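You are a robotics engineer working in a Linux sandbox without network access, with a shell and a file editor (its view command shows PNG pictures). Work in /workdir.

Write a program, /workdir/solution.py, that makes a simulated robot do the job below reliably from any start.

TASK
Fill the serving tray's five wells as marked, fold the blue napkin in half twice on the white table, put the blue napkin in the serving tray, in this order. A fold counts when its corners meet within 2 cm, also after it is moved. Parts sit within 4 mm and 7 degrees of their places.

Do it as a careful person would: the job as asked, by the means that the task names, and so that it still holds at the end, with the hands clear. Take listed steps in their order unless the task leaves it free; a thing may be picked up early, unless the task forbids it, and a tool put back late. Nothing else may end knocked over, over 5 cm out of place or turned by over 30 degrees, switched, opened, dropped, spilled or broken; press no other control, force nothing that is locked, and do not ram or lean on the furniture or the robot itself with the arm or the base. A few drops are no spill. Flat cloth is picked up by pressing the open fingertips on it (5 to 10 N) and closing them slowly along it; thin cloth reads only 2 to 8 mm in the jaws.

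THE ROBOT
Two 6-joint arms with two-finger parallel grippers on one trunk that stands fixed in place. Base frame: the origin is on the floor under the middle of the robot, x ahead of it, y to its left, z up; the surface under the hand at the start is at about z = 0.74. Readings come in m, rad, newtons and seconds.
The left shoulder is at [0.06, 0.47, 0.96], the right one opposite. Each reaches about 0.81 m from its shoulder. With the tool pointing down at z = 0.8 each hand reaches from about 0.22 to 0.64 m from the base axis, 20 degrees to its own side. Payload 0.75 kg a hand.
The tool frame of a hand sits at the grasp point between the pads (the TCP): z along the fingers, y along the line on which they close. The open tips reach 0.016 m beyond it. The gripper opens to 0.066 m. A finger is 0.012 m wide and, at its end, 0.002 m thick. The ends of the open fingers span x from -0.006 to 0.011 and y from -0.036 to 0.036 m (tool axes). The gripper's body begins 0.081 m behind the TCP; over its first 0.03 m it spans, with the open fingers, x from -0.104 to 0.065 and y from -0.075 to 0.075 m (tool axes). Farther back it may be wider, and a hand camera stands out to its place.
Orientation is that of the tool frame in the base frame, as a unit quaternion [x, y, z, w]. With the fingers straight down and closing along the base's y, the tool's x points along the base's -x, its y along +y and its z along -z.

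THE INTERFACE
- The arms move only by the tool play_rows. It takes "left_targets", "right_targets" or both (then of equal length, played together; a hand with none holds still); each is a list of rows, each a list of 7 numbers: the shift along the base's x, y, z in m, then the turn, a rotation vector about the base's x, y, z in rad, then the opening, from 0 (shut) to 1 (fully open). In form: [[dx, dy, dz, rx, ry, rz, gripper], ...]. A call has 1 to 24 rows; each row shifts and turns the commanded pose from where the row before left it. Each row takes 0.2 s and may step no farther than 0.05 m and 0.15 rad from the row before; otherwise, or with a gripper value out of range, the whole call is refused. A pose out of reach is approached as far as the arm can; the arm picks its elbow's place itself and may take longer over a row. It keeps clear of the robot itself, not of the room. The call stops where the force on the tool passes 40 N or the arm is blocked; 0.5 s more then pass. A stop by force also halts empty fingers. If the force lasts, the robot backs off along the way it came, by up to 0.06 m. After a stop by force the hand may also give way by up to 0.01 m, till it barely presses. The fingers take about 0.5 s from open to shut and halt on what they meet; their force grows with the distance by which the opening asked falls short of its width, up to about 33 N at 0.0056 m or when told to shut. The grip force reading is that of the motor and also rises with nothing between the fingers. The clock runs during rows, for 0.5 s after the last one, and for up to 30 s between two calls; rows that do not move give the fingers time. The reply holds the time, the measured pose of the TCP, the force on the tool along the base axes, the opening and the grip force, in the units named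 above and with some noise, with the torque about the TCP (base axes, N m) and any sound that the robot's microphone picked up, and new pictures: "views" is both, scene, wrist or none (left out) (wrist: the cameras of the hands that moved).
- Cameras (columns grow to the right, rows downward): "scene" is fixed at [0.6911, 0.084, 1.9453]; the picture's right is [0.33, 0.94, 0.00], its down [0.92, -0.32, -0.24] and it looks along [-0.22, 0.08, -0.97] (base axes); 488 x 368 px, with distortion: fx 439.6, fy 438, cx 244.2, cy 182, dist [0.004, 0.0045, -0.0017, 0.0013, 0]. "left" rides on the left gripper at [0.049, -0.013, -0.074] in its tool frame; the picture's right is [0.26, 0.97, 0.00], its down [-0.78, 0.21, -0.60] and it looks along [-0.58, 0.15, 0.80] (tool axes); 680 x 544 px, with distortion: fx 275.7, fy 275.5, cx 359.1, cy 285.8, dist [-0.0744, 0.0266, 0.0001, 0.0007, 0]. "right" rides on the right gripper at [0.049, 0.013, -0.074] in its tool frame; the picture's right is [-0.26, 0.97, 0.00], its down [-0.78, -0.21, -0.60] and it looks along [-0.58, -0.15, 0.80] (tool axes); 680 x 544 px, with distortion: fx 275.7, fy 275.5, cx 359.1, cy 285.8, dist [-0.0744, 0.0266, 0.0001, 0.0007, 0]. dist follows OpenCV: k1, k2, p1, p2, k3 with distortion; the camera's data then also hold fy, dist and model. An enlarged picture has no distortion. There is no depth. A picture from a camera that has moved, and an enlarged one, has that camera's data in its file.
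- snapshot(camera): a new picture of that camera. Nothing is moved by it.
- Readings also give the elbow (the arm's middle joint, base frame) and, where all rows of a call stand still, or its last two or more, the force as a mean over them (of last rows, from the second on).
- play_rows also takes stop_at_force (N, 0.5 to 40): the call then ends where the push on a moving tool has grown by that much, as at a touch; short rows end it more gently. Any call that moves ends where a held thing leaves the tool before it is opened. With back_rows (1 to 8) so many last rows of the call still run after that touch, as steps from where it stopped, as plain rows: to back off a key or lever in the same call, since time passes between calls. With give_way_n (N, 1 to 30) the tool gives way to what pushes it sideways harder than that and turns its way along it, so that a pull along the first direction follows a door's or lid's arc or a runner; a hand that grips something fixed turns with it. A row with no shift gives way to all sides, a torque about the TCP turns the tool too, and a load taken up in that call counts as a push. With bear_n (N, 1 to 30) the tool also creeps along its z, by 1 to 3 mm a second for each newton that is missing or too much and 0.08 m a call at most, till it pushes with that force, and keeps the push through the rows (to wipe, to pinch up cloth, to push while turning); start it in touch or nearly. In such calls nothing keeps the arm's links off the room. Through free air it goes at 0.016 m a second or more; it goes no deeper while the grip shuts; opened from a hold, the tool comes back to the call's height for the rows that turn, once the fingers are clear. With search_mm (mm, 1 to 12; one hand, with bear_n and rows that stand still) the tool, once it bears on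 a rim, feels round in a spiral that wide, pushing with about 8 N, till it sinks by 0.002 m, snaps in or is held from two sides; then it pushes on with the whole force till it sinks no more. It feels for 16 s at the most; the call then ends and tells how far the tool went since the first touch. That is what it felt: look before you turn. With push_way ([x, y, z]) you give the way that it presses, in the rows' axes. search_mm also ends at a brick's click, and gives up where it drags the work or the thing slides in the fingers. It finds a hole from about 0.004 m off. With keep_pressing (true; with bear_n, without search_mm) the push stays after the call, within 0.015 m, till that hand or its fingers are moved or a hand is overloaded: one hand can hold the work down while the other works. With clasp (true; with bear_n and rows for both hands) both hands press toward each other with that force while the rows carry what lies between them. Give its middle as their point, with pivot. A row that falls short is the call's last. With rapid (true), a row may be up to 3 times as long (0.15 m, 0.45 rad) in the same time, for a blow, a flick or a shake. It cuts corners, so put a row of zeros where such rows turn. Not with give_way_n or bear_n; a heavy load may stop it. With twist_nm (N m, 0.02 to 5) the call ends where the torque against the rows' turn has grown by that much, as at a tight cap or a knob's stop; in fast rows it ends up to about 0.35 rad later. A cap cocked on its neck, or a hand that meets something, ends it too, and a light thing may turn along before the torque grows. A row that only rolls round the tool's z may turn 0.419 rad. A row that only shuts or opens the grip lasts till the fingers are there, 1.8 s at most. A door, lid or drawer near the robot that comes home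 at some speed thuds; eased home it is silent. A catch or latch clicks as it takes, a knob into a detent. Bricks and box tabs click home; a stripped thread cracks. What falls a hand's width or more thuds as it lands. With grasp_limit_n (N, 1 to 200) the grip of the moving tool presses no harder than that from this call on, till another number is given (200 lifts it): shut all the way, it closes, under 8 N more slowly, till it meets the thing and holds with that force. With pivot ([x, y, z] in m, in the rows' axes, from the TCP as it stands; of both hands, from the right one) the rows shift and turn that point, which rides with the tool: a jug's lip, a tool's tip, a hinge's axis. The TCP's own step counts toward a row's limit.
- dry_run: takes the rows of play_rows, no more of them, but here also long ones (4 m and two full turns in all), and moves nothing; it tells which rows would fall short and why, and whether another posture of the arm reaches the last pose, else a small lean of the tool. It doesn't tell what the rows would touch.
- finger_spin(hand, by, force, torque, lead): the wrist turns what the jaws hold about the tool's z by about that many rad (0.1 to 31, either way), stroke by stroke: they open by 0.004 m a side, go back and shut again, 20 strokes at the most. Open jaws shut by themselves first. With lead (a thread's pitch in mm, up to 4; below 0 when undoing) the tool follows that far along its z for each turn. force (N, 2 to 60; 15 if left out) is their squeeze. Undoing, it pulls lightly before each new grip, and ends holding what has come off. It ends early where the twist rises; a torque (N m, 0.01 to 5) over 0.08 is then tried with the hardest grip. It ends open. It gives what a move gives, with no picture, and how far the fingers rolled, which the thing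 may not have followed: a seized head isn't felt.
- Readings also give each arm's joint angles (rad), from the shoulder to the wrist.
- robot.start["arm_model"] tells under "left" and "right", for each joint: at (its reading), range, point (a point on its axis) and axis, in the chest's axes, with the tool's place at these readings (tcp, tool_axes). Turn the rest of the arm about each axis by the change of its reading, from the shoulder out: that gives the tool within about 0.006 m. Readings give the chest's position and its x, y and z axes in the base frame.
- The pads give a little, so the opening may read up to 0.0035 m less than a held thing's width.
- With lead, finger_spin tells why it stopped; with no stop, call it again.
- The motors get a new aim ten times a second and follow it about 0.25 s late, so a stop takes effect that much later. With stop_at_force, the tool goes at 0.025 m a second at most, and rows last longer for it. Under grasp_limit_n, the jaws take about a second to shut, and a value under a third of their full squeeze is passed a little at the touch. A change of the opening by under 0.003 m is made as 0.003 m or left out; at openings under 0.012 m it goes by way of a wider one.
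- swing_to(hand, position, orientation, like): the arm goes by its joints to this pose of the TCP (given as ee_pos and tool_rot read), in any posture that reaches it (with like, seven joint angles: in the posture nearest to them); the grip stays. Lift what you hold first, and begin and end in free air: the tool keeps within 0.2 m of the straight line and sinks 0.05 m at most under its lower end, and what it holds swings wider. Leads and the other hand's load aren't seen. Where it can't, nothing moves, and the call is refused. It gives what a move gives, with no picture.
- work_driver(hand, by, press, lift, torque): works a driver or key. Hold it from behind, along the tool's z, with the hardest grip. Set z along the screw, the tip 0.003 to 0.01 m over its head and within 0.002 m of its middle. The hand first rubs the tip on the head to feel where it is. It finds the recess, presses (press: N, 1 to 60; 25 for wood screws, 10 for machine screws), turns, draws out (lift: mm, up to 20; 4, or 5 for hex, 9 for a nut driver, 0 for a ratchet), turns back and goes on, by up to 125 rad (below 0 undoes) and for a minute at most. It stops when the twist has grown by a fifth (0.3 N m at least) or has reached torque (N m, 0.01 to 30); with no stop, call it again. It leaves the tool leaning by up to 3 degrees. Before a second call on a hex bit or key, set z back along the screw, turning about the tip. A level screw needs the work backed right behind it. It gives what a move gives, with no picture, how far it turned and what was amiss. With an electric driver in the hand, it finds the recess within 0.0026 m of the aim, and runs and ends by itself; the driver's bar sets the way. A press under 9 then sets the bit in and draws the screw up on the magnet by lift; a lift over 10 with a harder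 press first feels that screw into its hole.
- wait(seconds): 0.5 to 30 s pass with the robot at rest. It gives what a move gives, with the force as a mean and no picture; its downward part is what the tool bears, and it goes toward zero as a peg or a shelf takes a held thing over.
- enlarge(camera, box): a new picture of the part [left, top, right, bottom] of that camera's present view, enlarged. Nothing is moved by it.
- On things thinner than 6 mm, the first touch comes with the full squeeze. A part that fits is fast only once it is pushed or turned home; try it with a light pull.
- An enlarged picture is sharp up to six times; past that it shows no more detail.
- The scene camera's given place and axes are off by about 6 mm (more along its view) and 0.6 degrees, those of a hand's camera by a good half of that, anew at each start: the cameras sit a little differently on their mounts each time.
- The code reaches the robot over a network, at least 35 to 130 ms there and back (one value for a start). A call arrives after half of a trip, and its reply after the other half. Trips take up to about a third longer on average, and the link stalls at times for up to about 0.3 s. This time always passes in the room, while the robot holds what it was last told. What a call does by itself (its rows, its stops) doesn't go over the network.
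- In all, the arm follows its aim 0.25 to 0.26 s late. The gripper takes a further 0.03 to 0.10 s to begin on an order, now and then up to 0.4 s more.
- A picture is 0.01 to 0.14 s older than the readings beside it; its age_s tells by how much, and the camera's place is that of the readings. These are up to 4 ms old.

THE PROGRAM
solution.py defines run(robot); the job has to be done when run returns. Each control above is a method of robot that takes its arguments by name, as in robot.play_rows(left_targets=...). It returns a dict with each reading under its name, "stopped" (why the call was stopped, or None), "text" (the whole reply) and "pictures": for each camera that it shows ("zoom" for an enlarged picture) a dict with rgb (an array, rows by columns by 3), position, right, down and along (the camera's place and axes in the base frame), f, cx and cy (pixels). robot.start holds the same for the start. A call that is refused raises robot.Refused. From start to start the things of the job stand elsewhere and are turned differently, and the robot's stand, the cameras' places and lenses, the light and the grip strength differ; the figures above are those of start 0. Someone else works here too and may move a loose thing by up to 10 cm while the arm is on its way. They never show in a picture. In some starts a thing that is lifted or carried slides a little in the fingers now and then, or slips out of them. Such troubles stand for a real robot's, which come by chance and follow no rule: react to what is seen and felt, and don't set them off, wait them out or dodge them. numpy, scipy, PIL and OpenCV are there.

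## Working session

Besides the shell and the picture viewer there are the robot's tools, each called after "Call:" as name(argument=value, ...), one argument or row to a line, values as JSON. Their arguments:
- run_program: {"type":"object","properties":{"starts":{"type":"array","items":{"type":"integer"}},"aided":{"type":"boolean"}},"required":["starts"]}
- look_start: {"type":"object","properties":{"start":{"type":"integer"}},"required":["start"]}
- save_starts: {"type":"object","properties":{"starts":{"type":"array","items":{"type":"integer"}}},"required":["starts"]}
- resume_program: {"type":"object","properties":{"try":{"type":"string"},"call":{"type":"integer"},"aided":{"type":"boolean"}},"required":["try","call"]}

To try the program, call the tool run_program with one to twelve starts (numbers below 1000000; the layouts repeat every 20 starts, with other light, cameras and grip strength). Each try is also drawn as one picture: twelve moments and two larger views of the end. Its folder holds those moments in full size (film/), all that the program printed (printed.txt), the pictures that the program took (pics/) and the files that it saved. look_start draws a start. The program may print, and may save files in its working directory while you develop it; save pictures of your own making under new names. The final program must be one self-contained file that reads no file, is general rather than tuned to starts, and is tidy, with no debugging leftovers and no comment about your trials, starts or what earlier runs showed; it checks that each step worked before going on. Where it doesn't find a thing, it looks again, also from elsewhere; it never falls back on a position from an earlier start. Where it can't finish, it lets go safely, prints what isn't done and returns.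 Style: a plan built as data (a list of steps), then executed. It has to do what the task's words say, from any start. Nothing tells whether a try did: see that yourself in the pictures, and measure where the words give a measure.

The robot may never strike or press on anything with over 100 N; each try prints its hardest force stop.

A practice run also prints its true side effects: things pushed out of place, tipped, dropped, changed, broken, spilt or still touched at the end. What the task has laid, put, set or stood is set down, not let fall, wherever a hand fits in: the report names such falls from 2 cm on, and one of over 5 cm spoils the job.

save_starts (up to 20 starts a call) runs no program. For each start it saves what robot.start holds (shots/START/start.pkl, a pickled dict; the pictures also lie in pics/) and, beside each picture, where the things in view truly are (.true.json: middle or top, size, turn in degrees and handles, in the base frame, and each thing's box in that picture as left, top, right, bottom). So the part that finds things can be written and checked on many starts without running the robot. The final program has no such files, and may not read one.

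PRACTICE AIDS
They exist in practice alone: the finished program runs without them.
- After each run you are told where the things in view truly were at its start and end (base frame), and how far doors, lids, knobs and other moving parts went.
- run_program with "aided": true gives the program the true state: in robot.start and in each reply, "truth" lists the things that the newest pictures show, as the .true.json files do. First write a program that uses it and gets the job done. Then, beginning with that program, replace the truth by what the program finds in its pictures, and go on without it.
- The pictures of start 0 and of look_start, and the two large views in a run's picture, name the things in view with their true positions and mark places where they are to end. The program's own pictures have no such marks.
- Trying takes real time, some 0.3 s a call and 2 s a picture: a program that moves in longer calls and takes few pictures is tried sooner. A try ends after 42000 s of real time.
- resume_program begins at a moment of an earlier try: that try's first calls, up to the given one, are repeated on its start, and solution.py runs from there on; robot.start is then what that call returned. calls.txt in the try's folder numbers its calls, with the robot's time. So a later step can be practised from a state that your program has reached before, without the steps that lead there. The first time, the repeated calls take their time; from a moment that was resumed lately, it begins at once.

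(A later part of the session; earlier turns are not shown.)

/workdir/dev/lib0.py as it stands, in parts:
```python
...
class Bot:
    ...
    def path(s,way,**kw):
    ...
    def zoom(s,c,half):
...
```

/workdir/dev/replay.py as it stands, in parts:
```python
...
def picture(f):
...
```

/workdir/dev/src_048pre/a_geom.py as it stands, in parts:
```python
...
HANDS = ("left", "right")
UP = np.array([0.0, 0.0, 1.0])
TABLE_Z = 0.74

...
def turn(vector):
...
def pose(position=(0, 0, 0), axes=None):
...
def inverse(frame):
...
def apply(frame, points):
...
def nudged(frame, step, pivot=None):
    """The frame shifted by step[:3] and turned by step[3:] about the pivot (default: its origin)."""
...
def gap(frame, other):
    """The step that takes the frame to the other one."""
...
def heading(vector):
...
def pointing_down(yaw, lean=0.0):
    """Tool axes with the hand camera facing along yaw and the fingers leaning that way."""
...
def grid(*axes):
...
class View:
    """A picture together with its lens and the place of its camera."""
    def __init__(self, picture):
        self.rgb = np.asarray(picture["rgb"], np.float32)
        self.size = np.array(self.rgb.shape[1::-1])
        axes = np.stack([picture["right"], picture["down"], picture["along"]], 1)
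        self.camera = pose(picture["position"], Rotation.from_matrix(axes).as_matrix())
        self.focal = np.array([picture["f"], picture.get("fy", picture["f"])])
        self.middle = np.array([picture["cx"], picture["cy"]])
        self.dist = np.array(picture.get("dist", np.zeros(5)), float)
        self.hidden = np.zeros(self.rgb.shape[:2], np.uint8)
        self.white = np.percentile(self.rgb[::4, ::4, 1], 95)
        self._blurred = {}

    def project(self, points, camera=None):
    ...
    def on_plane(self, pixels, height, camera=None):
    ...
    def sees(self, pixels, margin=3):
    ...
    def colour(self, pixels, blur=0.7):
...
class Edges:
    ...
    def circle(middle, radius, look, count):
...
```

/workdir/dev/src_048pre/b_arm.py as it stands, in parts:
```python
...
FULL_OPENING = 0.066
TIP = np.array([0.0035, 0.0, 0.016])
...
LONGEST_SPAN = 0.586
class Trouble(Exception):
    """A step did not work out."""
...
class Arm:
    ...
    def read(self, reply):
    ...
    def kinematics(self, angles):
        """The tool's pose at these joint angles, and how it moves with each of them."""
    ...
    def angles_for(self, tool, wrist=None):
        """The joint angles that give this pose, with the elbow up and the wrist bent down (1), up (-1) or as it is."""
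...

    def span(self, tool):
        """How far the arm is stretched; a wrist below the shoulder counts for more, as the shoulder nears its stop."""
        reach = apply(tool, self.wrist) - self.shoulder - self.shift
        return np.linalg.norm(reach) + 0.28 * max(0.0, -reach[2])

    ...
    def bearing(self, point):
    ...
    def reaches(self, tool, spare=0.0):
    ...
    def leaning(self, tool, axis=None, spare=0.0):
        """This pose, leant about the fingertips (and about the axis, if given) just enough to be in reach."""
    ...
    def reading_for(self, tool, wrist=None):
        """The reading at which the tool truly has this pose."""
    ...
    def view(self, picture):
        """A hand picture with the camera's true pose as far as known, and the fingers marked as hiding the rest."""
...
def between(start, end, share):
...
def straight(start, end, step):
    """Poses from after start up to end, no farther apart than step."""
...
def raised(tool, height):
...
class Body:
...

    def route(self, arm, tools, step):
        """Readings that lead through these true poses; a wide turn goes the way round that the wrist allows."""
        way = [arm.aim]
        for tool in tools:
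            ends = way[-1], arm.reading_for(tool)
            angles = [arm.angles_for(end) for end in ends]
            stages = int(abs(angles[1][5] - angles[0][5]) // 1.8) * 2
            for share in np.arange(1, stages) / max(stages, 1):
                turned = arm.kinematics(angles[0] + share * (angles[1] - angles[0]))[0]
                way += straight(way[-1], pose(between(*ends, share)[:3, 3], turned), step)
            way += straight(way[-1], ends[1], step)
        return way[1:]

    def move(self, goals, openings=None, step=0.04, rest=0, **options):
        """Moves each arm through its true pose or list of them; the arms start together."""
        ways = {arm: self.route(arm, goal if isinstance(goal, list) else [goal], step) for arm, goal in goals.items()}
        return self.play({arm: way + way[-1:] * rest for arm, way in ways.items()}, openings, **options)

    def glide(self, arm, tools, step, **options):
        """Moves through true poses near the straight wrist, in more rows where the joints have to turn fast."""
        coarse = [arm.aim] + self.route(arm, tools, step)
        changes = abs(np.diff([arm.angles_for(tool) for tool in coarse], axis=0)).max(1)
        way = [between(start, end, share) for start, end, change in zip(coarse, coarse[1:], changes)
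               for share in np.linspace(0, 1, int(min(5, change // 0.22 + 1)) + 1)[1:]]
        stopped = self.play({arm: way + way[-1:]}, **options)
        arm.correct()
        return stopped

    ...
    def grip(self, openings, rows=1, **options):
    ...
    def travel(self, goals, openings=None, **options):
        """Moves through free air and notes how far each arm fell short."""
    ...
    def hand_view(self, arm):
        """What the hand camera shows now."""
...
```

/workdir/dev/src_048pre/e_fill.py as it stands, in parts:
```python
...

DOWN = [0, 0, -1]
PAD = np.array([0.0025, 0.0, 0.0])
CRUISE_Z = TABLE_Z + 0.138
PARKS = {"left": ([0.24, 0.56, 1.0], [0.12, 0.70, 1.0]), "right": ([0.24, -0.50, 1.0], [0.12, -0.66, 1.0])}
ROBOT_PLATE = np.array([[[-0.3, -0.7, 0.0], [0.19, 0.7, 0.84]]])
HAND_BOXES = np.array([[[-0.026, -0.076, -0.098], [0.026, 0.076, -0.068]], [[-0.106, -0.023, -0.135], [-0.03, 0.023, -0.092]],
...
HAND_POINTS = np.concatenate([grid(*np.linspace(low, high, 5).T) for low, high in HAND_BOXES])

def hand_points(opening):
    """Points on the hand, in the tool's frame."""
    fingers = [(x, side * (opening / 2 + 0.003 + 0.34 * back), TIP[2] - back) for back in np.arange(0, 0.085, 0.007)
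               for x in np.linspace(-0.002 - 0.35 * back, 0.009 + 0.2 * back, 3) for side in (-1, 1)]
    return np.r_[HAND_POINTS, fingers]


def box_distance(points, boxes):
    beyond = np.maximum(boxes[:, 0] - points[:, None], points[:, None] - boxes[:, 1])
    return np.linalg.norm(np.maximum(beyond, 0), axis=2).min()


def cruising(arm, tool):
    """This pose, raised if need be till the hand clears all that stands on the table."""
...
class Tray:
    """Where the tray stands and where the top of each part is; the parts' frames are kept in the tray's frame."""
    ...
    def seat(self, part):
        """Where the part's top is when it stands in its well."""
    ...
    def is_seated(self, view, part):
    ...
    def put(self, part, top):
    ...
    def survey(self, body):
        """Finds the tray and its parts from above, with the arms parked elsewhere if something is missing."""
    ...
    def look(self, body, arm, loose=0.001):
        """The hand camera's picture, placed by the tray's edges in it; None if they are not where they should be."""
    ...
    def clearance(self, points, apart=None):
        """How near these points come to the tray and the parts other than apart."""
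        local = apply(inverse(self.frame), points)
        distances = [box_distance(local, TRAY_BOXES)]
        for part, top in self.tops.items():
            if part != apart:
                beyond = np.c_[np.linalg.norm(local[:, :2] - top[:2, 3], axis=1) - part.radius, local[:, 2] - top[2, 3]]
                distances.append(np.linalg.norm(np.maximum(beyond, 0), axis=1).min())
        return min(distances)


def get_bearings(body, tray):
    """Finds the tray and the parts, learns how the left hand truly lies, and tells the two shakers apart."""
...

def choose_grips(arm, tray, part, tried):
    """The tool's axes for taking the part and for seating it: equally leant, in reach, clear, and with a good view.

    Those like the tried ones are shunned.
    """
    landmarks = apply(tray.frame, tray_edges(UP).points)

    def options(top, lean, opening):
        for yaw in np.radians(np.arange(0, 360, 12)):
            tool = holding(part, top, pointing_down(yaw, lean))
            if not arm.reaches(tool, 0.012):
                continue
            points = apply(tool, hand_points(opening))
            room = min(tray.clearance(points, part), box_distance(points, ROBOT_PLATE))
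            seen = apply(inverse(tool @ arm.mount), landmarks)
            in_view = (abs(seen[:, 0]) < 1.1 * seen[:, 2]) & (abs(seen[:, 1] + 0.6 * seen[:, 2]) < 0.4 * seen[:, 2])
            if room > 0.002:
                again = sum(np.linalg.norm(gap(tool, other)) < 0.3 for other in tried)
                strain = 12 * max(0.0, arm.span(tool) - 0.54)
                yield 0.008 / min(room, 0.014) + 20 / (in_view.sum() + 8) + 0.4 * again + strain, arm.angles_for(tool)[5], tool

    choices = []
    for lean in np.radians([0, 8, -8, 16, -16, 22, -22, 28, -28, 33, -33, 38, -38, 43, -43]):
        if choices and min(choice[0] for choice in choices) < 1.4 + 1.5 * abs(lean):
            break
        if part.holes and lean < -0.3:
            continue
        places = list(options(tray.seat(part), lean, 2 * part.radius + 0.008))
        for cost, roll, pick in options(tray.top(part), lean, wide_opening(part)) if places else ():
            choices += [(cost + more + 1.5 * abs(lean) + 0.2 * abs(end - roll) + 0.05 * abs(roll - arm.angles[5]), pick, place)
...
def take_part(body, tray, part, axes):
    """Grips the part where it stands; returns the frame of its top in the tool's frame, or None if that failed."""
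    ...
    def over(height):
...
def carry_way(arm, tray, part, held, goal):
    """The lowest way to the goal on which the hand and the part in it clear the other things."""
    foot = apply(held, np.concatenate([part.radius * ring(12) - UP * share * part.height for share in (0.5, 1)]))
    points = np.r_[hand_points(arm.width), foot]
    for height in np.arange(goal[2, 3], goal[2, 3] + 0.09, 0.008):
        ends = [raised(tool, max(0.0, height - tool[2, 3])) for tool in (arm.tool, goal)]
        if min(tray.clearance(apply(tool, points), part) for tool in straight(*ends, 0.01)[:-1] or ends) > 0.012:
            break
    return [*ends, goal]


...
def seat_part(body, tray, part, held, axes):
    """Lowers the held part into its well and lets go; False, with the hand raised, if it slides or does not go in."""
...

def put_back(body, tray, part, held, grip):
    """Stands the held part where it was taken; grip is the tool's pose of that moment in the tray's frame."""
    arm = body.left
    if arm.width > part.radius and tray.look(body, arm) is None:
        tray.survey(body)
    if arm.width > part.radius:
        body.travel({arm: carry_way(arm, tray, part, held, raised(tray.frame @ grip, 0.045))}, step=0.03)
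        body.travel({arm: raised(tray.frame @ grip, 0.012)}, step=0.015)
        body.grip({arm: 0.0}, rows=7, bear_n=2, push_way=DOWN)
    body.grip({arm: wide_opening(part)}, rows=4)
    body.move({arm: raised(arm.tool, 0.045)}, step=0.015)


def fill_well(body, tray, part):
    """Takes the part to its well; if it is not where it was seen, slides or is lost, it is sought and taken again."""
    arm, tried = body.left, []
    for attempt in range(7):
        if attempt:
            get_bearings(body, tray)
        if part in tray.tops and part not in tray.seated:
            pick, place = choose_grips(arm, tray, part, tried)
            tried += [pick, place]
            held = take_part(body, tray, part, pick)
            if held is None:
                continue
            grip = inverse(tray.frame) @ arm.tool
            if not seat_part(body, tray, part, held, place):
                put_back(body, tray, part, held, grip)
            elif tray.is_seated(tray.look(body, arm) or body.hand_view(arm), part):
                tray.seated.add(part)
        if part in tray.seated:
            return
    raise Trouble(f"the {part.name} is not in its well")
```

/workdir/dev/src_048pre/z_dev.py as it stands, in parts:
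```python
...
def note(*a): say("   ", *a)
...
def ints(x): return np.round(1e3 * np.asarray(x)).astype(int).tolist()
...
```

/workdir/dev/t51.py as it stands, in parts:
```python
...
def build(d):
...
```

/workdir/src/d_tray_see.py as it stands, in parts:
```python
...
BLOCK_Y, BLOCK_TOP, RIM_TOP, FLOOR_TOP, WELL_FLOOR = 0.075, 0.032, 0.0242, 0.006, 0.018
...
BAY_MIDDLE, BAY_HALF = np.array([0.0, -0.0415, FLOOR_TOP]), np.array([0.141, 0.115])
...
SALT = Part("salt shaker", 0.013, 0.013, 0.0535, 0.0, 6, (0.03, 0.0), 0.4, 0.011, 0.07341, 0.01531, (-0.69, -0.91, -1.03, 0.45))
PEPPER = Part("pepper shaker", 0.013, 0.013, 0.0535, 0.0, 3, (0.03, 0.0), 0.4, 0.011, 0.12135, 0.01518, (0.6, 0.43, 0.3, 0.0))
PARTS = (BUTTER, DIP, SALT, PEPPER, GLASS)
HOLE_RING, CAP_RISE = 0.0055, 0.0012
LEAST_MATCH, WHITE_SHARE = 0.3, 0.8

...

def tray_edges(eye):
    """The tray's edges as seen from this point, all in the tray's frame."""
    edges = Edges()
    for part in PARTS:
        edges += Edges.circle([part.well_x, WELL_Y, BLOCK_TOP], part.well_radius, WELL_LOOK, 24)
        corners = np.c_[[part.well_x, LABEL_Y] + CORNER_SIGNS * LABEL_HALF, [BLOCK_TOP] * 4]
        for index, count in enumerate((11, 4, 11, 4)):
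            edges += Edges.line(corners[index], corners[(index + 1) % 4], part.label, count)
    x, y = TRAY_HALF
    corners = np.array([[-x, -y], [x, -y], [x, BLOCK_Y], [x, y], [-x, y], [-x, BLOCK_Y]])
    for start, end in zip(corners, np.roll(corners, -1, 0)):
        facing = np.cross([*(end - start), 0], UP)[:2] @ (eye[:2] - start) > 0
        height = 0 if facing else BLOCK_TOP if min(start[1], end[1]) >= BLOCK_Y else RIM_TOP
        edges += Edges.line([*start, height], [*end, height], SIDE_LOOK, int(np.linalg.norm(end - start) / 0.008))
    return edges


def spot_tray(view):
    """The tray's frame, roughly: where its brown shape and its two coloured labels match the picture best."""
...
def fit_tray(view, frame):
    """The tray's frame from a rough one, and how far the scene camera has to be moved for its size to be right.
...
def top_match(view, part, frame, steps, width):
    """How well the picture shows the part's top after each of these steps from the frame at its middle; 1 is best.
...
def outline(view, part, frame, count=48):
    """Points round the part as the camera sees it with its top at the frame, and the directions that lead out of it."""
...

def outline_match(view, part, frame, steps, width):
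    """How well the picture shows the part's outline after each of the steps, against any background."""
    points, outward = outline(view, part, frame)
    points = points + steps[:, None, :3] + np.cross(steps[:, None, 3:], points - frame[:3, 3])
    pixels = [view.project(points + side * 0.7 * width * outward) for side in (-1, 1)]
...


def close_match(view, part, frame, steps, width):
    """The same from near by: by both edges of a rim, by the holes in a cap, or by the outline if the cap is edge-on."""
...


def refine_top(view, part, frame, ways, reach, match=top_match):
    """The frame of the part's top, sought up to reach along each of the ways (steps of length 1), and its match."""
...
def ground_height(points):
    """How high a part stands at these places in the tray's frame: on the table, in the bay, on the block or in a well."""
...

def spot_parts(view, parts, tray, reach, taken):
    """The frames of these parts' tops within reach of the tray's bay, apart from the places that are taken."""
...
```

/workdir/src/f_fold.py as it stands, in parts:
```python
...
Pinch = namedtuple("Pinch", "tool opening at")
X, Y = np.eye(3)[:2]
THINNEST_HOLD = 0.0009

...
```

```bash
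cd /workdir && python3 - <<'E'
def rep(a,b):
    global s
    assert s.count(a)==1,(a,s.count(a)); s=s.replace(a,b)
p='src/a_geom.py'; s=open(p).read()
rep('UP = np.array([0.0, 0.0, 1.0])\n','X, Y, UP = np.eye(3)\n'); open(p,'w').write(s)
p='src/f_fold.py'; s=open(p).read(); rep('X, Y = np.eye(3)[:2]\n',''); open(p,'w').write(s)

p='src/b_arm.py'; s=open(p).read()
rep('''    def span(self, tool):''','''    def way_between(self, start, end, step):
        """Poses on the straight way from after start up to end; a wide turn goes the way round that the wrist allows."""
        way, angles = [start], [self.angles_for(tool) for tool in (start, end)]
        stages = int(abs(angles[1][5] - angles[0][5]) // 1.8) * 2
        for share in np.arange(1, stages) / max(stages, 1):
            turned = self.kinematics(angles[0] + share * (angles[1] - angles[0]))[0]
            way += straight(way[-1], pose(between(start, end, share)[:3, 3], turned), step)
        return way[1:] + straight(way[-1], end, step)

    def route(self, tools, step):
        """Readings that lead through these true poses."""
        way = [self.aim]
        for tool in tools:
            way += self.way_between(way[-1], self.reading_for(tool), step)
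        return way[1:]

    def span(self, tool):''')
a=s.index('    def route(self, arm, tools'); b=s.index('    def move(self')
s=s[:a]+s[b:]
rep('self.route(arm, goal if','arm.route(goal if'); rep('self.route(arm, tools, step)','arm.route(tools, step)')
open(p,'w').write(s)

p='src/d_tray_see.py'; s=open(p).read()
rep('''def tray_edges(eye):''','''def standing(part, ground, yaw, slant=0.0):
    """The frame of the part's top when it stands at this point, slanting toward yaw."""
    axes = turn(UP * yaw) @ turn(Y * slant)
    return pose(ground + UP * part.foot * np.sin(slant) + axes[:, 2] * part.height, axes)


def lying(part, ground, yaw):
    """The frame of the part's top when it lies on its side over this point, with its top toward yaw."""
    axes = turn(UP * yaw) @ turn(Y * np.arctan2(part.height, part.radius - part.foot))
    return pose(ground + UP * (part.radius + part.foot) / 2 + axes[:, 2] * part.height / 2, axes)


def lies(top):
    return top[2, 2] < 0.5


def tray_edges(eye):''')
open(p,'w').write(s)

p='src/e_fill.py'; s=open(p).read()
rep('''ROBOT_PLATE = np.array([[[-0.3, -0.7, 0.0], [0.19, 0.7, 0.84]]])''','''FURNITURE = np.array([[[-0.3, -0.7, 0.0], [0.19, 0.7, 0.84]], [[0.0, -1.0, 0.0], [1.2, 1.0, TABLE_Z]]])''')
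a=s.index('def hand_points'); b=s.index('def box_distance')
s=s[:a]+'''def finger_points(opening):
    return np.array([(x, side * (opening / 2 + 0.003 + 0.34 * back), TIP[2] - back) for back in np.arange(0, 0.085, 0.007)
                     for x in np.linspace(-0.002 - 0.35 * back, 0.009 + 0.2 * back, 3) for side in (-1, 1)])


def hand_points(opening):
    """Points on the hand, in the tool's frame."""
    return np.r_[HAND_POINTS, finger_points(opening)]


'''+s[b:]
rep('''                beyond = np.c_[np.linalg.norm(local[:, :2] - top[:2, 3], axis=1) - part.radius, local[:, 2] - top[2, 3]]
''','''                x, y, z = apply(inverse(top), local).T
                beyond = np.c_[np.hypot(x, y) - part.radius, z, -z - part.height]
''')
rep('''def choose_grips(''','''def unease(arm, tray, part, tool, opening):
    """What speaks against this pose of the hand at the part: little room and a stretched arm; infinite if it can't be."""
    if arm.span(tool) > LONGEST_SPAN - 0.012:
        return np.inf
    fingers = np.maximum(apply(tool, finger_points(opening)), [-np.inf, -np.inf, TABLE_Z + FLOOR_TOP + 0.014])
    points = np.r_[apply(tool, HAND_POINTS), fingers]
    room = min(tray.clearance(points, part), box_distance(points, FURNITURE))
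    if room < 0.002 or not arm.reaches(tool):
        return np.inf
    return 0.008 / min(room, 0.014) + 12 * max(0.0, arm.span(tool) - 0.54)


def choose_grips(''')
a=s.index('            if not arm.reaches(tool, 0.012):'); b=s.index('    choices = []')
s=s[:a]+'''            cost = unease(arm, tray, part, tool, opening)
            if cost < np.inf:
                x, y, z = apply(inverse(tool @ arm.mount), landmarks).T
                in_view = (abs(x) < 1.1 * z) & (abs(y + 0.6 * z) < 0.4 * z)
                again = sum(np.linalg.norm(gap(tool, other)) < 0.3 for other in tried)
                yield cost + 20 / (in_view.sum() + 8) + 0.4 * again, arm.angles_for(tool)[5], tool

'''+s[b:]
rep('for share in (0.5, 1)]))\n    points = np.r_[hand_points(arm.width), foot]','for share in (0, 0.5, 1)]))\n    points = np.r_[hand_points(arm.width), foot]')
rep('for tool in straight(*ends, 0.01)[:-1] or ends)','for tool in arm.way_between(*ends, 0.01)[:-1] or ends)')
a=s.index('def put_back'); b=s.index('def fill_well')
s=s[:a]+'''def free_spots(tray, part):
    """The few places on the bay's floor that are farthest from the rim and from the other parts."""
    spots = apply(tray.frame, BAY_MIDDLE + grid(np.linspace(-0.09, 0.09, 5), np.linspace(-0.06, 0.06, 4), [0]))
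    others = [tray.top(other)[:3, 3] for other in tray.tops if other != part]
    rooms = np.linalg.norm((spots[:, None] - np.reshape(others, (-1, 3)))[..., :2], axis=2).min(1, initial=0.1)
    return spots[rooms > min(0.08, 0.8 * rooms.max())]


def choose_place(arm, tray, part, start, held, goals):
    """Of the goals (costs and frames for the held part's top), the easiest from start: its cost and the tool's pose."""
    angles, best = arm.angles_for(start), (np.inf, None)
    tools = [(cost + 2 * np.linalg.norm(gap(start, top @ inverse(held)) * np.repeat([1, 0.1], 3)), top @ inverse(held))
             for cost, top in goals]
    for cost, tool in sorted(tools, key=lambda each: each[0]):
        if cost < best[0]:
            cost += unease(arm, tray, part, tool, FULL_OPENING)
        if cost < best[0]:
            best = min(best, (cost + 0.15 * np.linalg.norm(arm.angles_for(tool) - angles), tool), key=lambda each: each[0])
    return best


def set_down(body, tray, part, held, place):
    """Lowers the held part at the tool's pose place till it touches, lets go and backs off."""
    arm = body.left
    with suppress(Trouble):
        body.travel({arm: carry_way(arm, tray, part, held, raised(place, 0.04))}, step=0.03, views="wrist")
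        tray.put(part, arm.tool @ held)
        tray.look(body, arm)
        body.travel({arm: raised(place, 0.012)}, step=0.015)
        body.grip({arm: 0.0}, rows=8, bear_n=2, push_way=DOWN)
    body.grip({arm: min(FULL_OPENING, arm.width + 0.022)}, rows=4)
    body.move({arm: arm.leaning(raised(arm.tool @ pose(-0.035 * UP), 0.02))}, step=0.015, views="wrist")


def put_back(body, tray, part, held):
    """Stands the held part on a free spot in the bay, where it rights itself if it has tilted in the fingers."""
    arm = body.left
    if tray.look(body, arm) is None:
        tray.survey(body)
    goals = [(0.0, standing(part, spot, yaw)) for spot in free_spots(tray, part) for yaw in YAWS]
    place = choose_place(arm, tray, part, arm.tool, held, goals)[1]
    if place is None:
        raise Trouble(f"there is no room to put the {part.name} down")
    set_down(body, tray, part, held, place)


def side_grips(arm, tray, part, top, leans, rolls=(0,), by_ends=False):
    """Ways to grip the lying part, easiest first: each a cost, the tool's pose, the held frame and the width to grip."""
    yaw, grips = heading(top[:3, 2]), []
    width, depth = (part.height, part.height / 2) if by_ends else (2 * part.radius, 0.3 * part.height)
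    opening, ground = min(FULL_OPENING, width + 0.018), top[2, 3] - part.radius
    for lean, roll, side in grid(np.radians(leans), np.radians(rolls), [-1, 1]):
        axes = pointing_down(yaw + (side + 1 + by_ends) * np.pi / 2, side * lean)
        rolled = top @ pose(axes=turn(UP * roll))
        tool = rolled @ inverse(top) @ pose(apply(top, -depth * UP) - axes @ (TIP - 0.01 * UP), axes)
        tool = raised(tool, max(0.0, ground + 0.001 - apply(tool, finger_points(opening))[:, 2].min()))
        cost = unease(arm, tray, part, tool, opening) + 2 * abs(roll) + 0.5 * by_ends
        grips += [(cost, tool, inverse(tool) @ rolled, width)] * bool(cost < np.inf)
    return sorted(grips, key=lambda grip: grip[0])


def choose_righting(arm, tray, part):
    """A grip on the lying part and the tool's pose that stands it up, or else lays it where there is room for that."""
    top, spots, slant = tray.top(part), free_spots(tray, part), 0.35 * np.arctan2(2 * part.foot, part.height)
    grips = side_grips(arm, tray, part, top, (26, 32, 38), (0, -12, 12))[:6]
    goals = [(0.0, standing(part, spot, yaw, slant)) for spot in spots for yaw in YAWS]
    options = [(choose_place(arm, tray, part, pick, held, goals), cost, pick, held, width) for cost, pick, held, width in grips]
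    if not any(more + cost < 3.5 for (more, _), cost, *_ in options):
        grips = side_grips(arm, tray, part, top, (0, -15, 15, -30, 30), (0, -12, 12, -20, 20))[:2]
        grips += side_grips(arm, tray, part, top, (0, -15, 15, -30, 30), by_ends=True)[:2 * (part.height < 0.056)]
        frames = [lying(part, spot, arm.bearing(spot) + np.pi + turned) for spot in spots for turned in (0, -0.7, 0.7, -1.3, 1.3)]
        goals = [(1.5 + grip[0], frame) for frame in frames for grip in side_grips(arm, tray, part, frame, (32,))[:1]]
        options += [(choose_place(arm, tray, part, pick, held, goals), cost, pick, held, width) for cost, pick, held, width in grips]
    options = [(cost + more, pick, held, width, place) for (more, place), cost, pick, held, width in options if place is not None]
    if not options:
        raise Trouble(f"the {part.name} has fallen over where the hand cannot take it")
    note("righting", [round(each[0], 2) for each in options])
    return min(options, key=lambda option: option[0])[1:]


def stand_up(body, tray, part):
    """Takes the part that has fallen over and stands it in the bay, if need be by way of a better place to lie."""
    arm = body.left
    pick, held, width, place = choose_righting(arm, tray, part)
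    note("pick lean", np.degrees(np.arccos(-pick[2, 2])).round(), ints(pick[:3, 3]), np.degrees(arm.angles_for(pick)[3:]).round(), "place lean", np.degrees(np.arccos(-place[2, 2])).round(), ints(place[:3, 3]), np.degrees(arm.angles_for(place)[3:]).round(), "width", width, "RELAY" * int(lies(place @ held)))
    opening, in_tray = min(FULL_OPENING, width + 0.018), inverse(tray.frame) @ [pick, place]
    body.travel({arm: [cruising(arm, arm.tool), cruising(arm, pick), raised(pick, 0.01 + 2 * part.radius)]}, {arm: opening}, views="wrist")
    tray.look(body, arm)
    pick, place = tray.frame @ in_tray
    body.travel({arm: raised(pick, 2 * part.radius)})
    if not body.move({arm: pick}, step=0.01, rest=1) and arm.tool[2, 3] < pick[2, 3] + 0.005:
        note("at pick", ints(gap(pick, arm.tool)[:3]))
        body.grip({arm: 0.0}, rows=3, views="wrist")
        if abs(arm.width - width + 0.001) < 0.006:
            return set_down(body, tray, part, held, place)
        body.grip({arm: opening})
    body.move({arm: raised(arm.tool, 0.06)}, step=0.02)


'''+s[b:]
a=s.index('    for attempt in range(7):\n        if attempt:\n            get_bearings')
s=s[:a]+'''    for attempt in range(9):
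        if attempt:
            get_bearings(body, tray)
        fallen = [each for each in tray.tops if lies(tray.top(each))]
        if fallen:
            print(f"The {fallen[0].name} has fallen over.")
            stand_up(body, tray, fallen[0])
        elif part in tray.tops and part not in tray.seated:
            pick, place = choose_grips(arm, tray, part, tried)
            tried += [pick, place]
            held = take_part(body, tray, part, pick)
            if held is None:
                continue
            if seat_part(body, tray, part, held, place):
                if tray.is_seated(tray.look(body, arm) or body.hand_view(arm), part):
                    tray.seated.add(part)
            elif arm.width > part.radius:
                put_back(body, tray, part, held)
        if part in tray.seated:
            return
    raise Trouble(f"the {part.name} is not in its well")
'''
rep('DOWN = [0, 0, -1]\n','DOWN = [0, 0, -1]\nYAWS = np.radians(np.arange(0, 360, 12))\n'); rep('for yaw in np.radians(np.arange(0, 360, 12)):','for yaw in YAWS:')
open(p,'w').write(s)
E
python3 - <<'E'
import sys; sys.path.insert(0,'/workdir/dev')
from t51 import *
S=build('/workdir/src')
for r in ('048_start106','048_start110','048_start111'):
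    d='/workdir/runs/'+r; f=sorted(glob.glob(d+'/pics/*zoom.png'))[-1]; n=int(os.path.basename(f)[:3])
    v=S.View(picture(f)); fr=S.fit_tray(v,S.spot_tray(S.View(picture(f'{d}/pics/{n-1:03d}_scene.png')))); v.camera[:3,3]+=fr[1]
    S.note=print; print(r,v.white); S.spot_parts(v,S.PARTS[2:],fr[0],0.17,{}); S.note=lambda *a:None
E
```

```text
048_start106 215.0
spotted salt shaker 0.42 [590.4 448.7 825.5]
spotted pepper shaker 0.36 [582.7 290.  825.5]
spotted juice glass 0.72 [477.2 290.9 826. ]
048_start110 207.0
spotted salt shaker 0.74 [716.2 464.9 814.5]
spotted pepper shaker 0.39 [532.1 452.4 825.5]
spotted juice glass 0.71 [698.4 328.2 826. ]
048_start111 221.0
spotted salt shaker 0.75 [527.9 374.3 799.5]
spotted pepper shaker 0.43 [412.8 279.6 825.5]
spotted juice glass 0.77 [536.  469.3 826. ]
```

```bash
cd /workdir && python3 - <<'E'
def rep(a,b):
    global s
    assert s.count(a)==1,(a,s.count(a)); s=s.replace(a,b)
p='src/d_tray_see.py'; s=open(p).read()
rep('''def refine_top(''','''def side_match(view, part, frame, steps, width):
    """How well the picture shows the lying part after each of the steps: by its outline, its hue and a shaker's cap."""
    depths = np.r_[0.003, 0.005, np.linspace(0.3, 0.9, 5) * part.height]
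    points = grid([0], np.array([-0.6, 0, 0.6]) * part.foot, -depths) @ frame[:3, :3].T
    points = frame[:3, 3] + points + steps[:, None, :3] + np.cross(steps[:, None, 3:], points)
    colours = np.log(view.colour(view.project(points)) + 8).reshape(len(steps), 3, -1, 3)
    score = np.exp(-((colours[..., ::2] - colours[..., 1:2] - part.hue) ** 2).sum(-1) / 0.3).mean((1, 2))
    if part.holes:
        light = np.median(colours[..., 1], axis=1) - np.log(view.white)
        cap, side, sign = light[:, :2].mean(1), light[:, 2:].mean(1), 1 if part == SALT else -1
        score *= (0.85 + 0.15 * np.tanh(sign * (side - cap) / 0.3)) * (0.5 + 0.5 * np.tanh(sign * (side + 0.7) / 0.3))
    return score * outline_match(view, part, frame, steps, width)


def refine_top(''')
a=s.index('def spot_parts')
s=s[:a]+'''def spot_standing(view, part, places):
    """The frame of the part's top where it seems most to stand at one of the places, and its match."""
    frame, steps = pose(UP * part.height), np.c_[places, 0 * places]
    scores = np.concatenate([top_match(view, part, frame, chunk, 0.0015) for chunk in np.array_split(steps, 20)])
    return refine_top(view, part, nudged(frame, steps[scores.argmax()]), np.eye(6)[:2], 0.003)


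def spot_lying(view, part, places):
    """The same for a part that lies on its side."""
    colours = np.log(view.colour(view.project(places + UP * part.radius), 3) + 8)
    places = places[((colours[:, ::2] - colours[:, 1:2] - part.hue) ** 2).sum(1) < 0.25]
    guesses, middle = [], view.on_plane(view.size / 2, TABLE_Z)[0]
    for yaw in np.radians(np.arange(0, 360, 15)) if len(places) else ():
        frame, steps = lying(part, middle, yaw), np.c_[places - middle, 0 * places]
        scores = np.concatenate([side_match(view, part, frame, chunk, 0.004) for chunk in np.array_split(steps, len(steps) // 500 + 1)])
        guesses.append((scores.max(), places[scores.argmax()], yaw))
    best = sorted(guesses, key=lambda guess: -guess[0])[:2]
    ways = np.eye(6)[[0, 1, 5]] * [1, 1, 1, 30, 30, 30]
    options = [refine_top(view, part, lying(part, place, yaw + end), ways, 0.005, side_match) for _, place, yaw in best for end in (0, np.pi)]
    note("lying", part.name, [(round(m, 2), round(np.degrees(heading(t[:3, 2])))) for t, m in options])
    return max(options, key=lambda option: option[1], default=(None, 0.0))


def spot_parts(view, parts, tray, reach, taken):
    """The frames of these parts' tops within reach of the tray's bay, apart from the places that are taken.

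    A part is taken to lie on its side only where that fits better than all that could be it standing.
    """
    found = {}

    def free(part, spacing):
        offsets = np.arange(-reach, reach, spacing)
        places = grid(offsets, offsets, [0]) + BAY_MIDDLE * [1, 1, 0]
        places = apply(tray, places + np.outer(ground_height(places), UP))
        for other, top in {**taken, **found}.items():
            places = places[np.linalg.norm((places - top[:3, 3])[:, :2], axis=1) > 0.9 * (part.radius + other.radius)]
        return places

    for part in parts:
        (top, match), sought = spot_standing(view, part, free(part, 0.002)), part
        if match < SURE_MATCH:
            kinds = [each for each in (SALT, PEPPER) if each not in taken] if part.holes else [part]
            options = [(*spot_lying(view, kind, free(kind, 0.004)), kind) for kind in kinds]
            top, match, sought = max([(top, match, part), *options], key=lambda option: option[1])
        note("spotted", sought.name, round(match, 2), 1e3 * top[:3, 3], "LIES" * int(lies(top)))
        if match > LEAST_MATCH:
            if sought in found:
                found[part] = found[sought]
            found[sought] = top
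    return found
'''
rep('LEAST_MATCH, WHITE_SHARE = 0.3, 0.8','LEAST_MATCH, SURE_MATCH, WHITE_SHARE = 0.3, 0.55, 0.8')
open(p,'w').write(s)
E
cat > dev/t52.py <<'E'
import sys,time; sys.path.insert(0,'/workdir/dev')
from t51 import *
S=build('/workdir/src')
for r,k in (('048_start106',-1),('048_start110',-1),('048_start111',-1),('043_start63',-2)):
    d='/workdir/runs/'+r; f=sorted(glob.glob(d+'/pics/*zoom.png'))[k]; n=int(os.path.basename(f)[:3])
    v=S.View(picture(f)); fr=S.fit_tray(v,S.spot_tray(S.View(picture(f'{d}/pics/{n-1:03d}_scene.png')))); v.camera[:3,3]+=fr[1]
    t=S.Tray(); t.frame=fr[0]; tops={p:t.seat(p) for p in S.PARTS if t.is_seated(v,p)}
    S.note=print; print(r); t0=time.time(); o=S.spot_parts(v,[p for p in S.PARTS if p not in tops],fr[0],0.17,tops); S.note=lambda *a:None; print(time.time()-t0,[p.name for p in o])
E
python3 dev/t52.py
```

```text
048_start106
lying pepper shaker [(np.float64(0.47), 6), (np.float64(0.39), -173), (np.float64(0.47), 6), (np.float64(0.39), -173)]
spotted pepper shaker 0.47 [561.1 398.7 759. ] LIES
spotted juice glass 0.72 [477.2 290.9 826. ] 
3.7844948768615723 ['pepper shaker', 'juice glass']
048_start110
lying pepper shaker [(np.float64(0.37), -36), (np.float64(0.29), 147), (np.float64(0.37), -36), (np.float64(0.29), 146)]
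spotted pepper shaker 0.39 [532.1 452.4 825.5] 
spotted juice glass 0.71 [698.4 328.2 826. ] 
3.712388515472412 ['pepper shaker', 'juice glass']
048_start111
spotted salt shaker 0.75 [527.9 374.3 799.5] 
lying salt shaker [(np.float64(0.71), 141), (np.float64(0.59), -40), (np.float64(0.59), -40), (np.float64(0.71), 142)]
lying pepper shaker [(np.float64(0.28), -157), (np.float64(0.25), 35), (np.float64(0.35), -96), (np.float64(0.27), 83)]
spotted salt shaker 0.71 [464.6 335.5 759. ] LIES
spotted juice glass 0.77 [536.  469.3 826. ] 
6.839535236358643 ['salt shaker', 'pepper shaker', 'juice glass']
043_start63
lying pepper shaker [(np.float64(0.53), 29), (np.float64(0.47), -152), (np.float64(0.51), 17), (np.float64(0.52), -164)]
spotted pepper shaker 0.53 [567.9 464.  759. ] LIES
2.771961212158203 ['pepper shaker']
```

```bash
cd /workdir && cat > dev/t53.py <<'E'
import sys,time; sys.path.insert(0,'/workdir/dev')
from t51 import *
S=build('/workdir/src'); out=[]
for r,k in (('048_start106',-1),('048_start110',-1),('048_start111',-1),('043_start63',-2)):
    d='/workdir/runs/'+r; f=sorted(glob.glob(d+'/pics/*zoom.png'))[k]; n=int(os.path.basename(f)[:3])
    v=S.View(picture(f)); fr=S.fit_tray(v,S.spot_tray(S.View(picture(f'{d}/pics/{n-1:03d}_scene.png')))); v.camera[:3,3]+=fr[1]
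    p=S.SALT if '111' in r else S.PEPPER; o=np.arange(-.17,.17,.004); pl=S.grid(o,o,[0])+S.BAY_MIDDLE*[1,1,0]; pl=S.apply(fr[0],pl+np.outer(S.ground_height(pl),S.UP))
    top,m=S.spot_lying(v,p,pl); c=v.project(S.apply(top,-S.UP*p.height/2)); K=9; lo=(c-27).round().astype(int)
    im=cv2.resize(v.rgb[lo[1]:lo[1]+54,lo[0]:lo[0]+54,::-1].astype(np.uint8),None,fx=K,fy=K,interpolation=cv2.INTER_CUBIC)
    for q in v.project(S.outline(v,p,top)[0]): cv2.circle(im,tuple(((q-lo+.5)*K).astype(int).tolist()),2,(0,255,0),-1)
    out.append(im); dep=np.arange(0,.056,.004)
    col=np.log(v.colour(v.project(S.apply(top,S.grid([0],np.array([-.6,0,.6])*p.foot,-dep))))+8).reshape(3,-1,3)
    np.set_printoptions(precision=2); print(r,m,S.outline_match(v,p,top,np.zeros((1,6)),.0015),S.outline_match(v,p,top,np.zeros((1,6)),.003)); print(col[...,1]-np.log(v.white)); print((col[...,::2]-col[...,1:2]).mean(0).T)
cv2.imwrite('dev/t.png',np.hstack(out))
E
python3 dev/t53.py
```

```text
048_start106 0.4675054222306893 [0.71] [0.84]
[[-1.66 -0.96 -1.18 -1.51 -1.47 -1.42 -1.45 -1.41 -1.4  -1.42 -1.46 -1.43 -1.42 -1.44]
 [-1.13 -0.05  0.01 -0.23 -0.11 -0.11 -0.05 -0.06 -0.06 -0.09 -0.18 -0.4  -0.61 -0.71]
 [-1.17 -0.66 -0.63 -1.12 -0.92 -0.84 -1.01 -1.13 -1.22 -1.23 -1.26 -1.24 -1.1  -0.97]]
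[[ 0.25  0.08  0.06  0.05  0.04  0.05  0.07  0.06  0.07  0.07  0.08  0.07  0.07  0.09]
 [-0.04  0.02  0.04  0.06  0.08  0.08  0.1   0.08  0.08  0.09  0.11  0.12  0.11  0.1 ]]
048_start110 0.37096646256164434 [0.62] [0.77]
[[-0.73 -0.01 -0.17 -0.26 -0.24 -0.37 -0.57 -0.71 -0.82 -0.89 -1.   -1.07 -1.12 -1.08]
 [-0.8  -0.62 -1.08 -1.39 -1.39 -1.41 -1.43 -1.44 -1.45 -1.45 -1.45 -1.46 -1.45 -1.41]
 [-1.34 -1.48 -1.55 -1.56 -1.52 -1.5  -1.54 -1.52 -1.47 -1.49 -1.47 -1.51 -1.47 -1.4 ]]
[[ 0.25  0.2   0.21  0.21  0.21  0.22  0.24  0.23  0.23  0.23  0.24  0.25  0.26  0.29]
 [-0.09 -0.07 -0.06 -0.05 -0.06 -0.05 -0.05 -0.05 -0.04 -0.04 -0.04 -0.05 -0.06 -0.07]]
048_start111 0.7127252644431527 [0.89] [0.95]
[[-0.51 -0.52  0.08  0.11  0.11  0.1   0.09  0.09  0.08  0.06  0.05  0.04  0.05 -0.03]
 [-0.14  0.17  0.17  0.17  0.17  0.17  0.17  0.17  0.17  0.17  0.17  0.17  0.17  0.07]
 [-0.97 -0.8   0.08  0.12  0.13  0.14  0.14  0.15  0.15  0.14  0.13  0.13  0.12 -0.03]]
[[-0.01 -0.04 -0.05 -0.05 -0.05 -0.06 -0.06 -0.07 -0.07 -0.07 -0.08 -0.08 -0.07 -0.05]
 [ 0.1   0.1   0.03  0.04  0.03  0.03  0.04  0.03  0.04  0.04  0.05  0.05  0.05  0.05]]
043_start63 0.5260993676618201 [0.74] [0.8]
[[-1.08 -0.75 -1.38 -1.34 -1.38 -1.41 -1.41 -1.45 -1.5  -1.54 -1.54 -1.51 -1.56 -1.63]
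 [-0.54 -0.4  -1.22 -1.15 -1.05 -0.92 -0.76 -0.55 -0.28 -0.19 -0.18 -0.25 -0.32 -0.91]
 [-0.56 -0.18 -0.69 -0.4  -0.43 -0.79 -1.07 -1.2  -1.3  -1.3  -1.22 -1.14 -0.89 -1.33]]
[[ 0.14  0.09  0.09  0.07  0.06  0.07  0.08  0.07  0.07  0.06  0.05  0.05  0.06  0.22]
 [-0.03  0.01  0.04  0.04  0.04  0.06  0.06  0.07  0.07  0.07  0.07  0.08  0.1   0.02]]
```

View /workdir/dev/t.png

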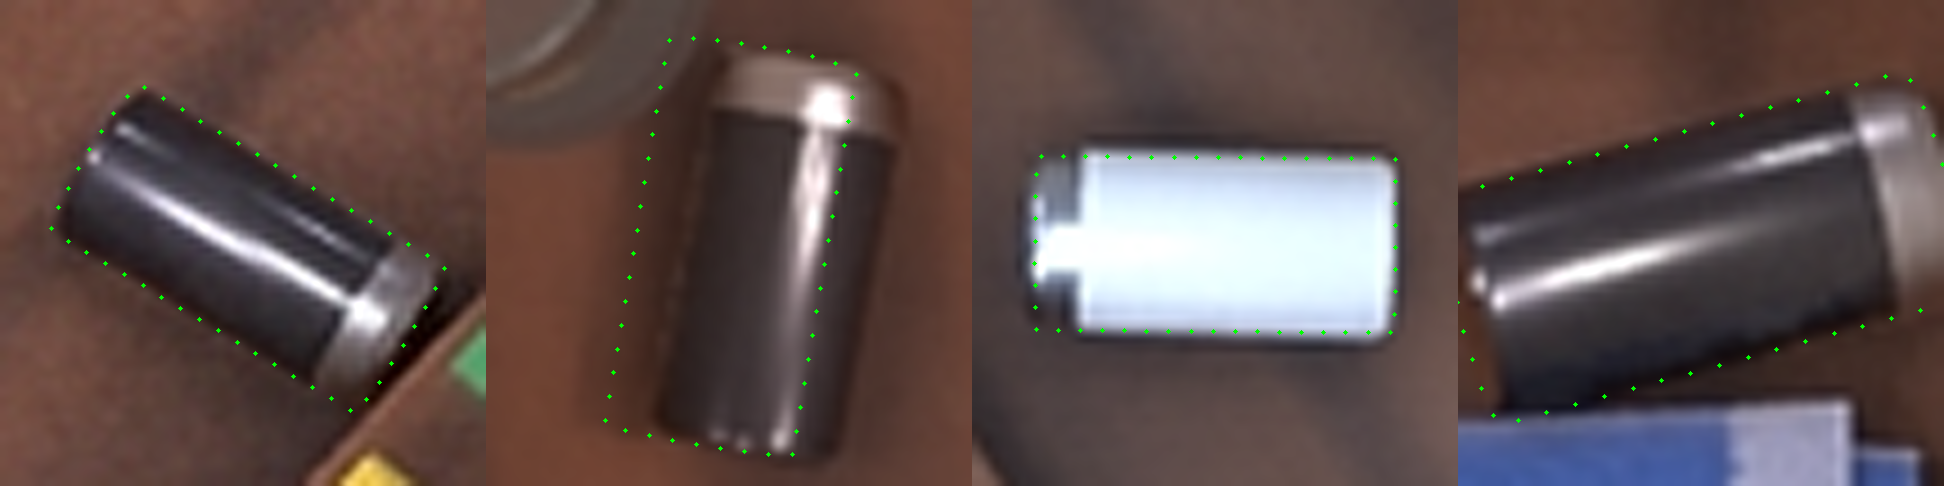

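```bash
cd /workdir && python3 - <<'E'
def rep(a,b):
    global s
    assert s.count(a)==1,(a,s.count(a)); s=s.replace(a,b)
p='src/d_tray_see.py'; s=open(p).read()
a=s.index('def outline_match'); b=s.index('def close_match')
s=s[:a]+'''def stepped(points, frame, steps):
    """The points after each of these small steps of the frame."""
    return points + steps[:, None, :3] + np.cross(steps[:, None, 3:], points - frame[:3, 3])


def outline_colours(view, part, frame, steps, width):
    """The log colours just inside and just outside the part's outline after each of the steps, and which are in view."""
    points, outward = outline(view, part, frame)
    pixels = [view.project(stepped(points, frame, steps) + side * width * outward) for side in (-1, 1)]
    return *(np.log(view.colour(each) + 8) for each in pixels), view.sees(pixels[1])


def outline_match(view, part, frame, steps, width):
    """How well the picture shows the part's outline after each of the steps, against any background."""
    inner, outer, seen = outline_colours(view, part, frame, steps, 0.7 * width)
    return (np.tanh(np.linalg.norm(inner - outer, axis=-1) / 0.5) * seen).sum(1) / np.maximum(seen.sum(1), 24)


'''+s[b:]
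a=s.index('def side_match'); b=s.index('def refine_top')
s=s[:a]+'''def hue_match(view, part, colours):
    """Near 1 for those of the log colours that have the hue of the part's side."""
    colours = colours - np.log(view.whites + 8)
    return np.exp(-((colours[..., ::2] - colours[..., 1:2] - part.hue) ** 2).sum(-1) / (0.1 + 0.3 * np.dot(part.hue, part.hue)))


def side_match(view, part, frame, steps, width):
    """How well the picture shows the lying part after each of the steps: by its hue, its outline and a shaker's cap."""
    inner, outer, _ = outline_colours(view, part, frame, steps, width)
    change = inner - outer - 0.85 * (inner - outer).mean(-1, keepdims=True)
    depths = np.r_[0.002, 0.0045, np.linspace(0.3, 0.85, 4) * part.height]
    points = apply(frame, grid([0], np.linspace(-0.7, 0.7, 5) * part.foot, -depths))
    colours = np.log(view.colour(view.project(stepped(points, frame, steps))) + 8).reshape(len(steps), 5, -1, 3)
    score = np.sqrt(hue_match(view, part, colours).mean((1, 2)))
    score *= (np.tanh(np.linalg.norm(change, axis=-1) / 0.25) * np.sqrt(hue_match(view, part, inner))).mean(1)
    if part.holes:
        light, sign = np.quantile(colours[..., 1], 0.3, axis=1) - np.log(view.white), 1 if part == SALT else -1
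        cap, side = light[:, :2].mean(1), light[:, 2:].mean(1)
        score *= (0.8 + 0.2 * np.tanh(sign * (side - cap) / 0.3)) * (0.5 + 0.5 * np.tanh(sign * (side + 0.65) / 0.25))
    return score


'''+s[b:]
rep('''    places = places[((colours[:, ::2] - colours[:, 1:2] - part.hue) ** 2).sum(1) < 0.25]''','''    places = places[hue_match(view, part, colours) > 0.4]''')
rep('side_match(view, part, frame, chunk, 0.004)','side_match(view, part, frame, chunk, 0.003)')
open(p,'w').write(s)
p='src/a_geom.py'; s=open(p).read()
rep('''        self.white = np.percentile(self.rgb[::4, ::4, 1], 95)
''','''        self.whites = np.percentile(self.rgb[::4, ::4], 95, axis=(0, 1))
        self.white = self.whites[1]
''')
open(p,'w').write(s)
E
python3 dev/t52.py | sed 's/np.float64//g'; python3 dev/t53.py >/dev/null
```

```text
048_start106
lying pepper shaker [((0.29), 8), ((0.23), -169), ((0.29), 4), ((0.24), 178)]
spotted pepper shaker 0.42 [590.4 448.7 825.5] 
spotted juice glass 0.72 [477.2 290.9 826. ] 
3.378932476043701 ['pepper shaker', 'juice glass']
048_start110
lying pepper shaker [((0.24), -34), ((0.2), 148), ((0.24), -40), ((0.2), 145)]
spotted pepper shaker 0.39 [532.1 452.4 825.5] 
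spotted juice glass 0.71 [698.4 328.2 826. ] 
4.005459785461426 ['pepper shaker', 'juice glass']
048_start111
spotted salt shaker 0.75 [527.9 374.3 799.5] 
lying salt shaker [((0.37), -40), ((0.44), 141), ((0.44), 141), ((0.37), -40)]
lying pepper shaker [((0.21), -98), ((0.14), 83), ((0.21), -97), ((0.16), 84)]
spotted salt shaker 0.44 [464.8 335.9 759. ] LIES
spotted juice glass 0.77 [536.  469.3 826. ] 
6.076683759689331 ['salt shaker', 'pepper shaker', 'juice glass']
043_start63
lying pepper shaker [((0.37), 29), ((0.32), -159), ((0.32), -159), ((0.37), 29)]
spotted pepper shaker 0.37 [609.8 448.3 825.5] 
3.0004987716674805 ['pepper shaker']
```

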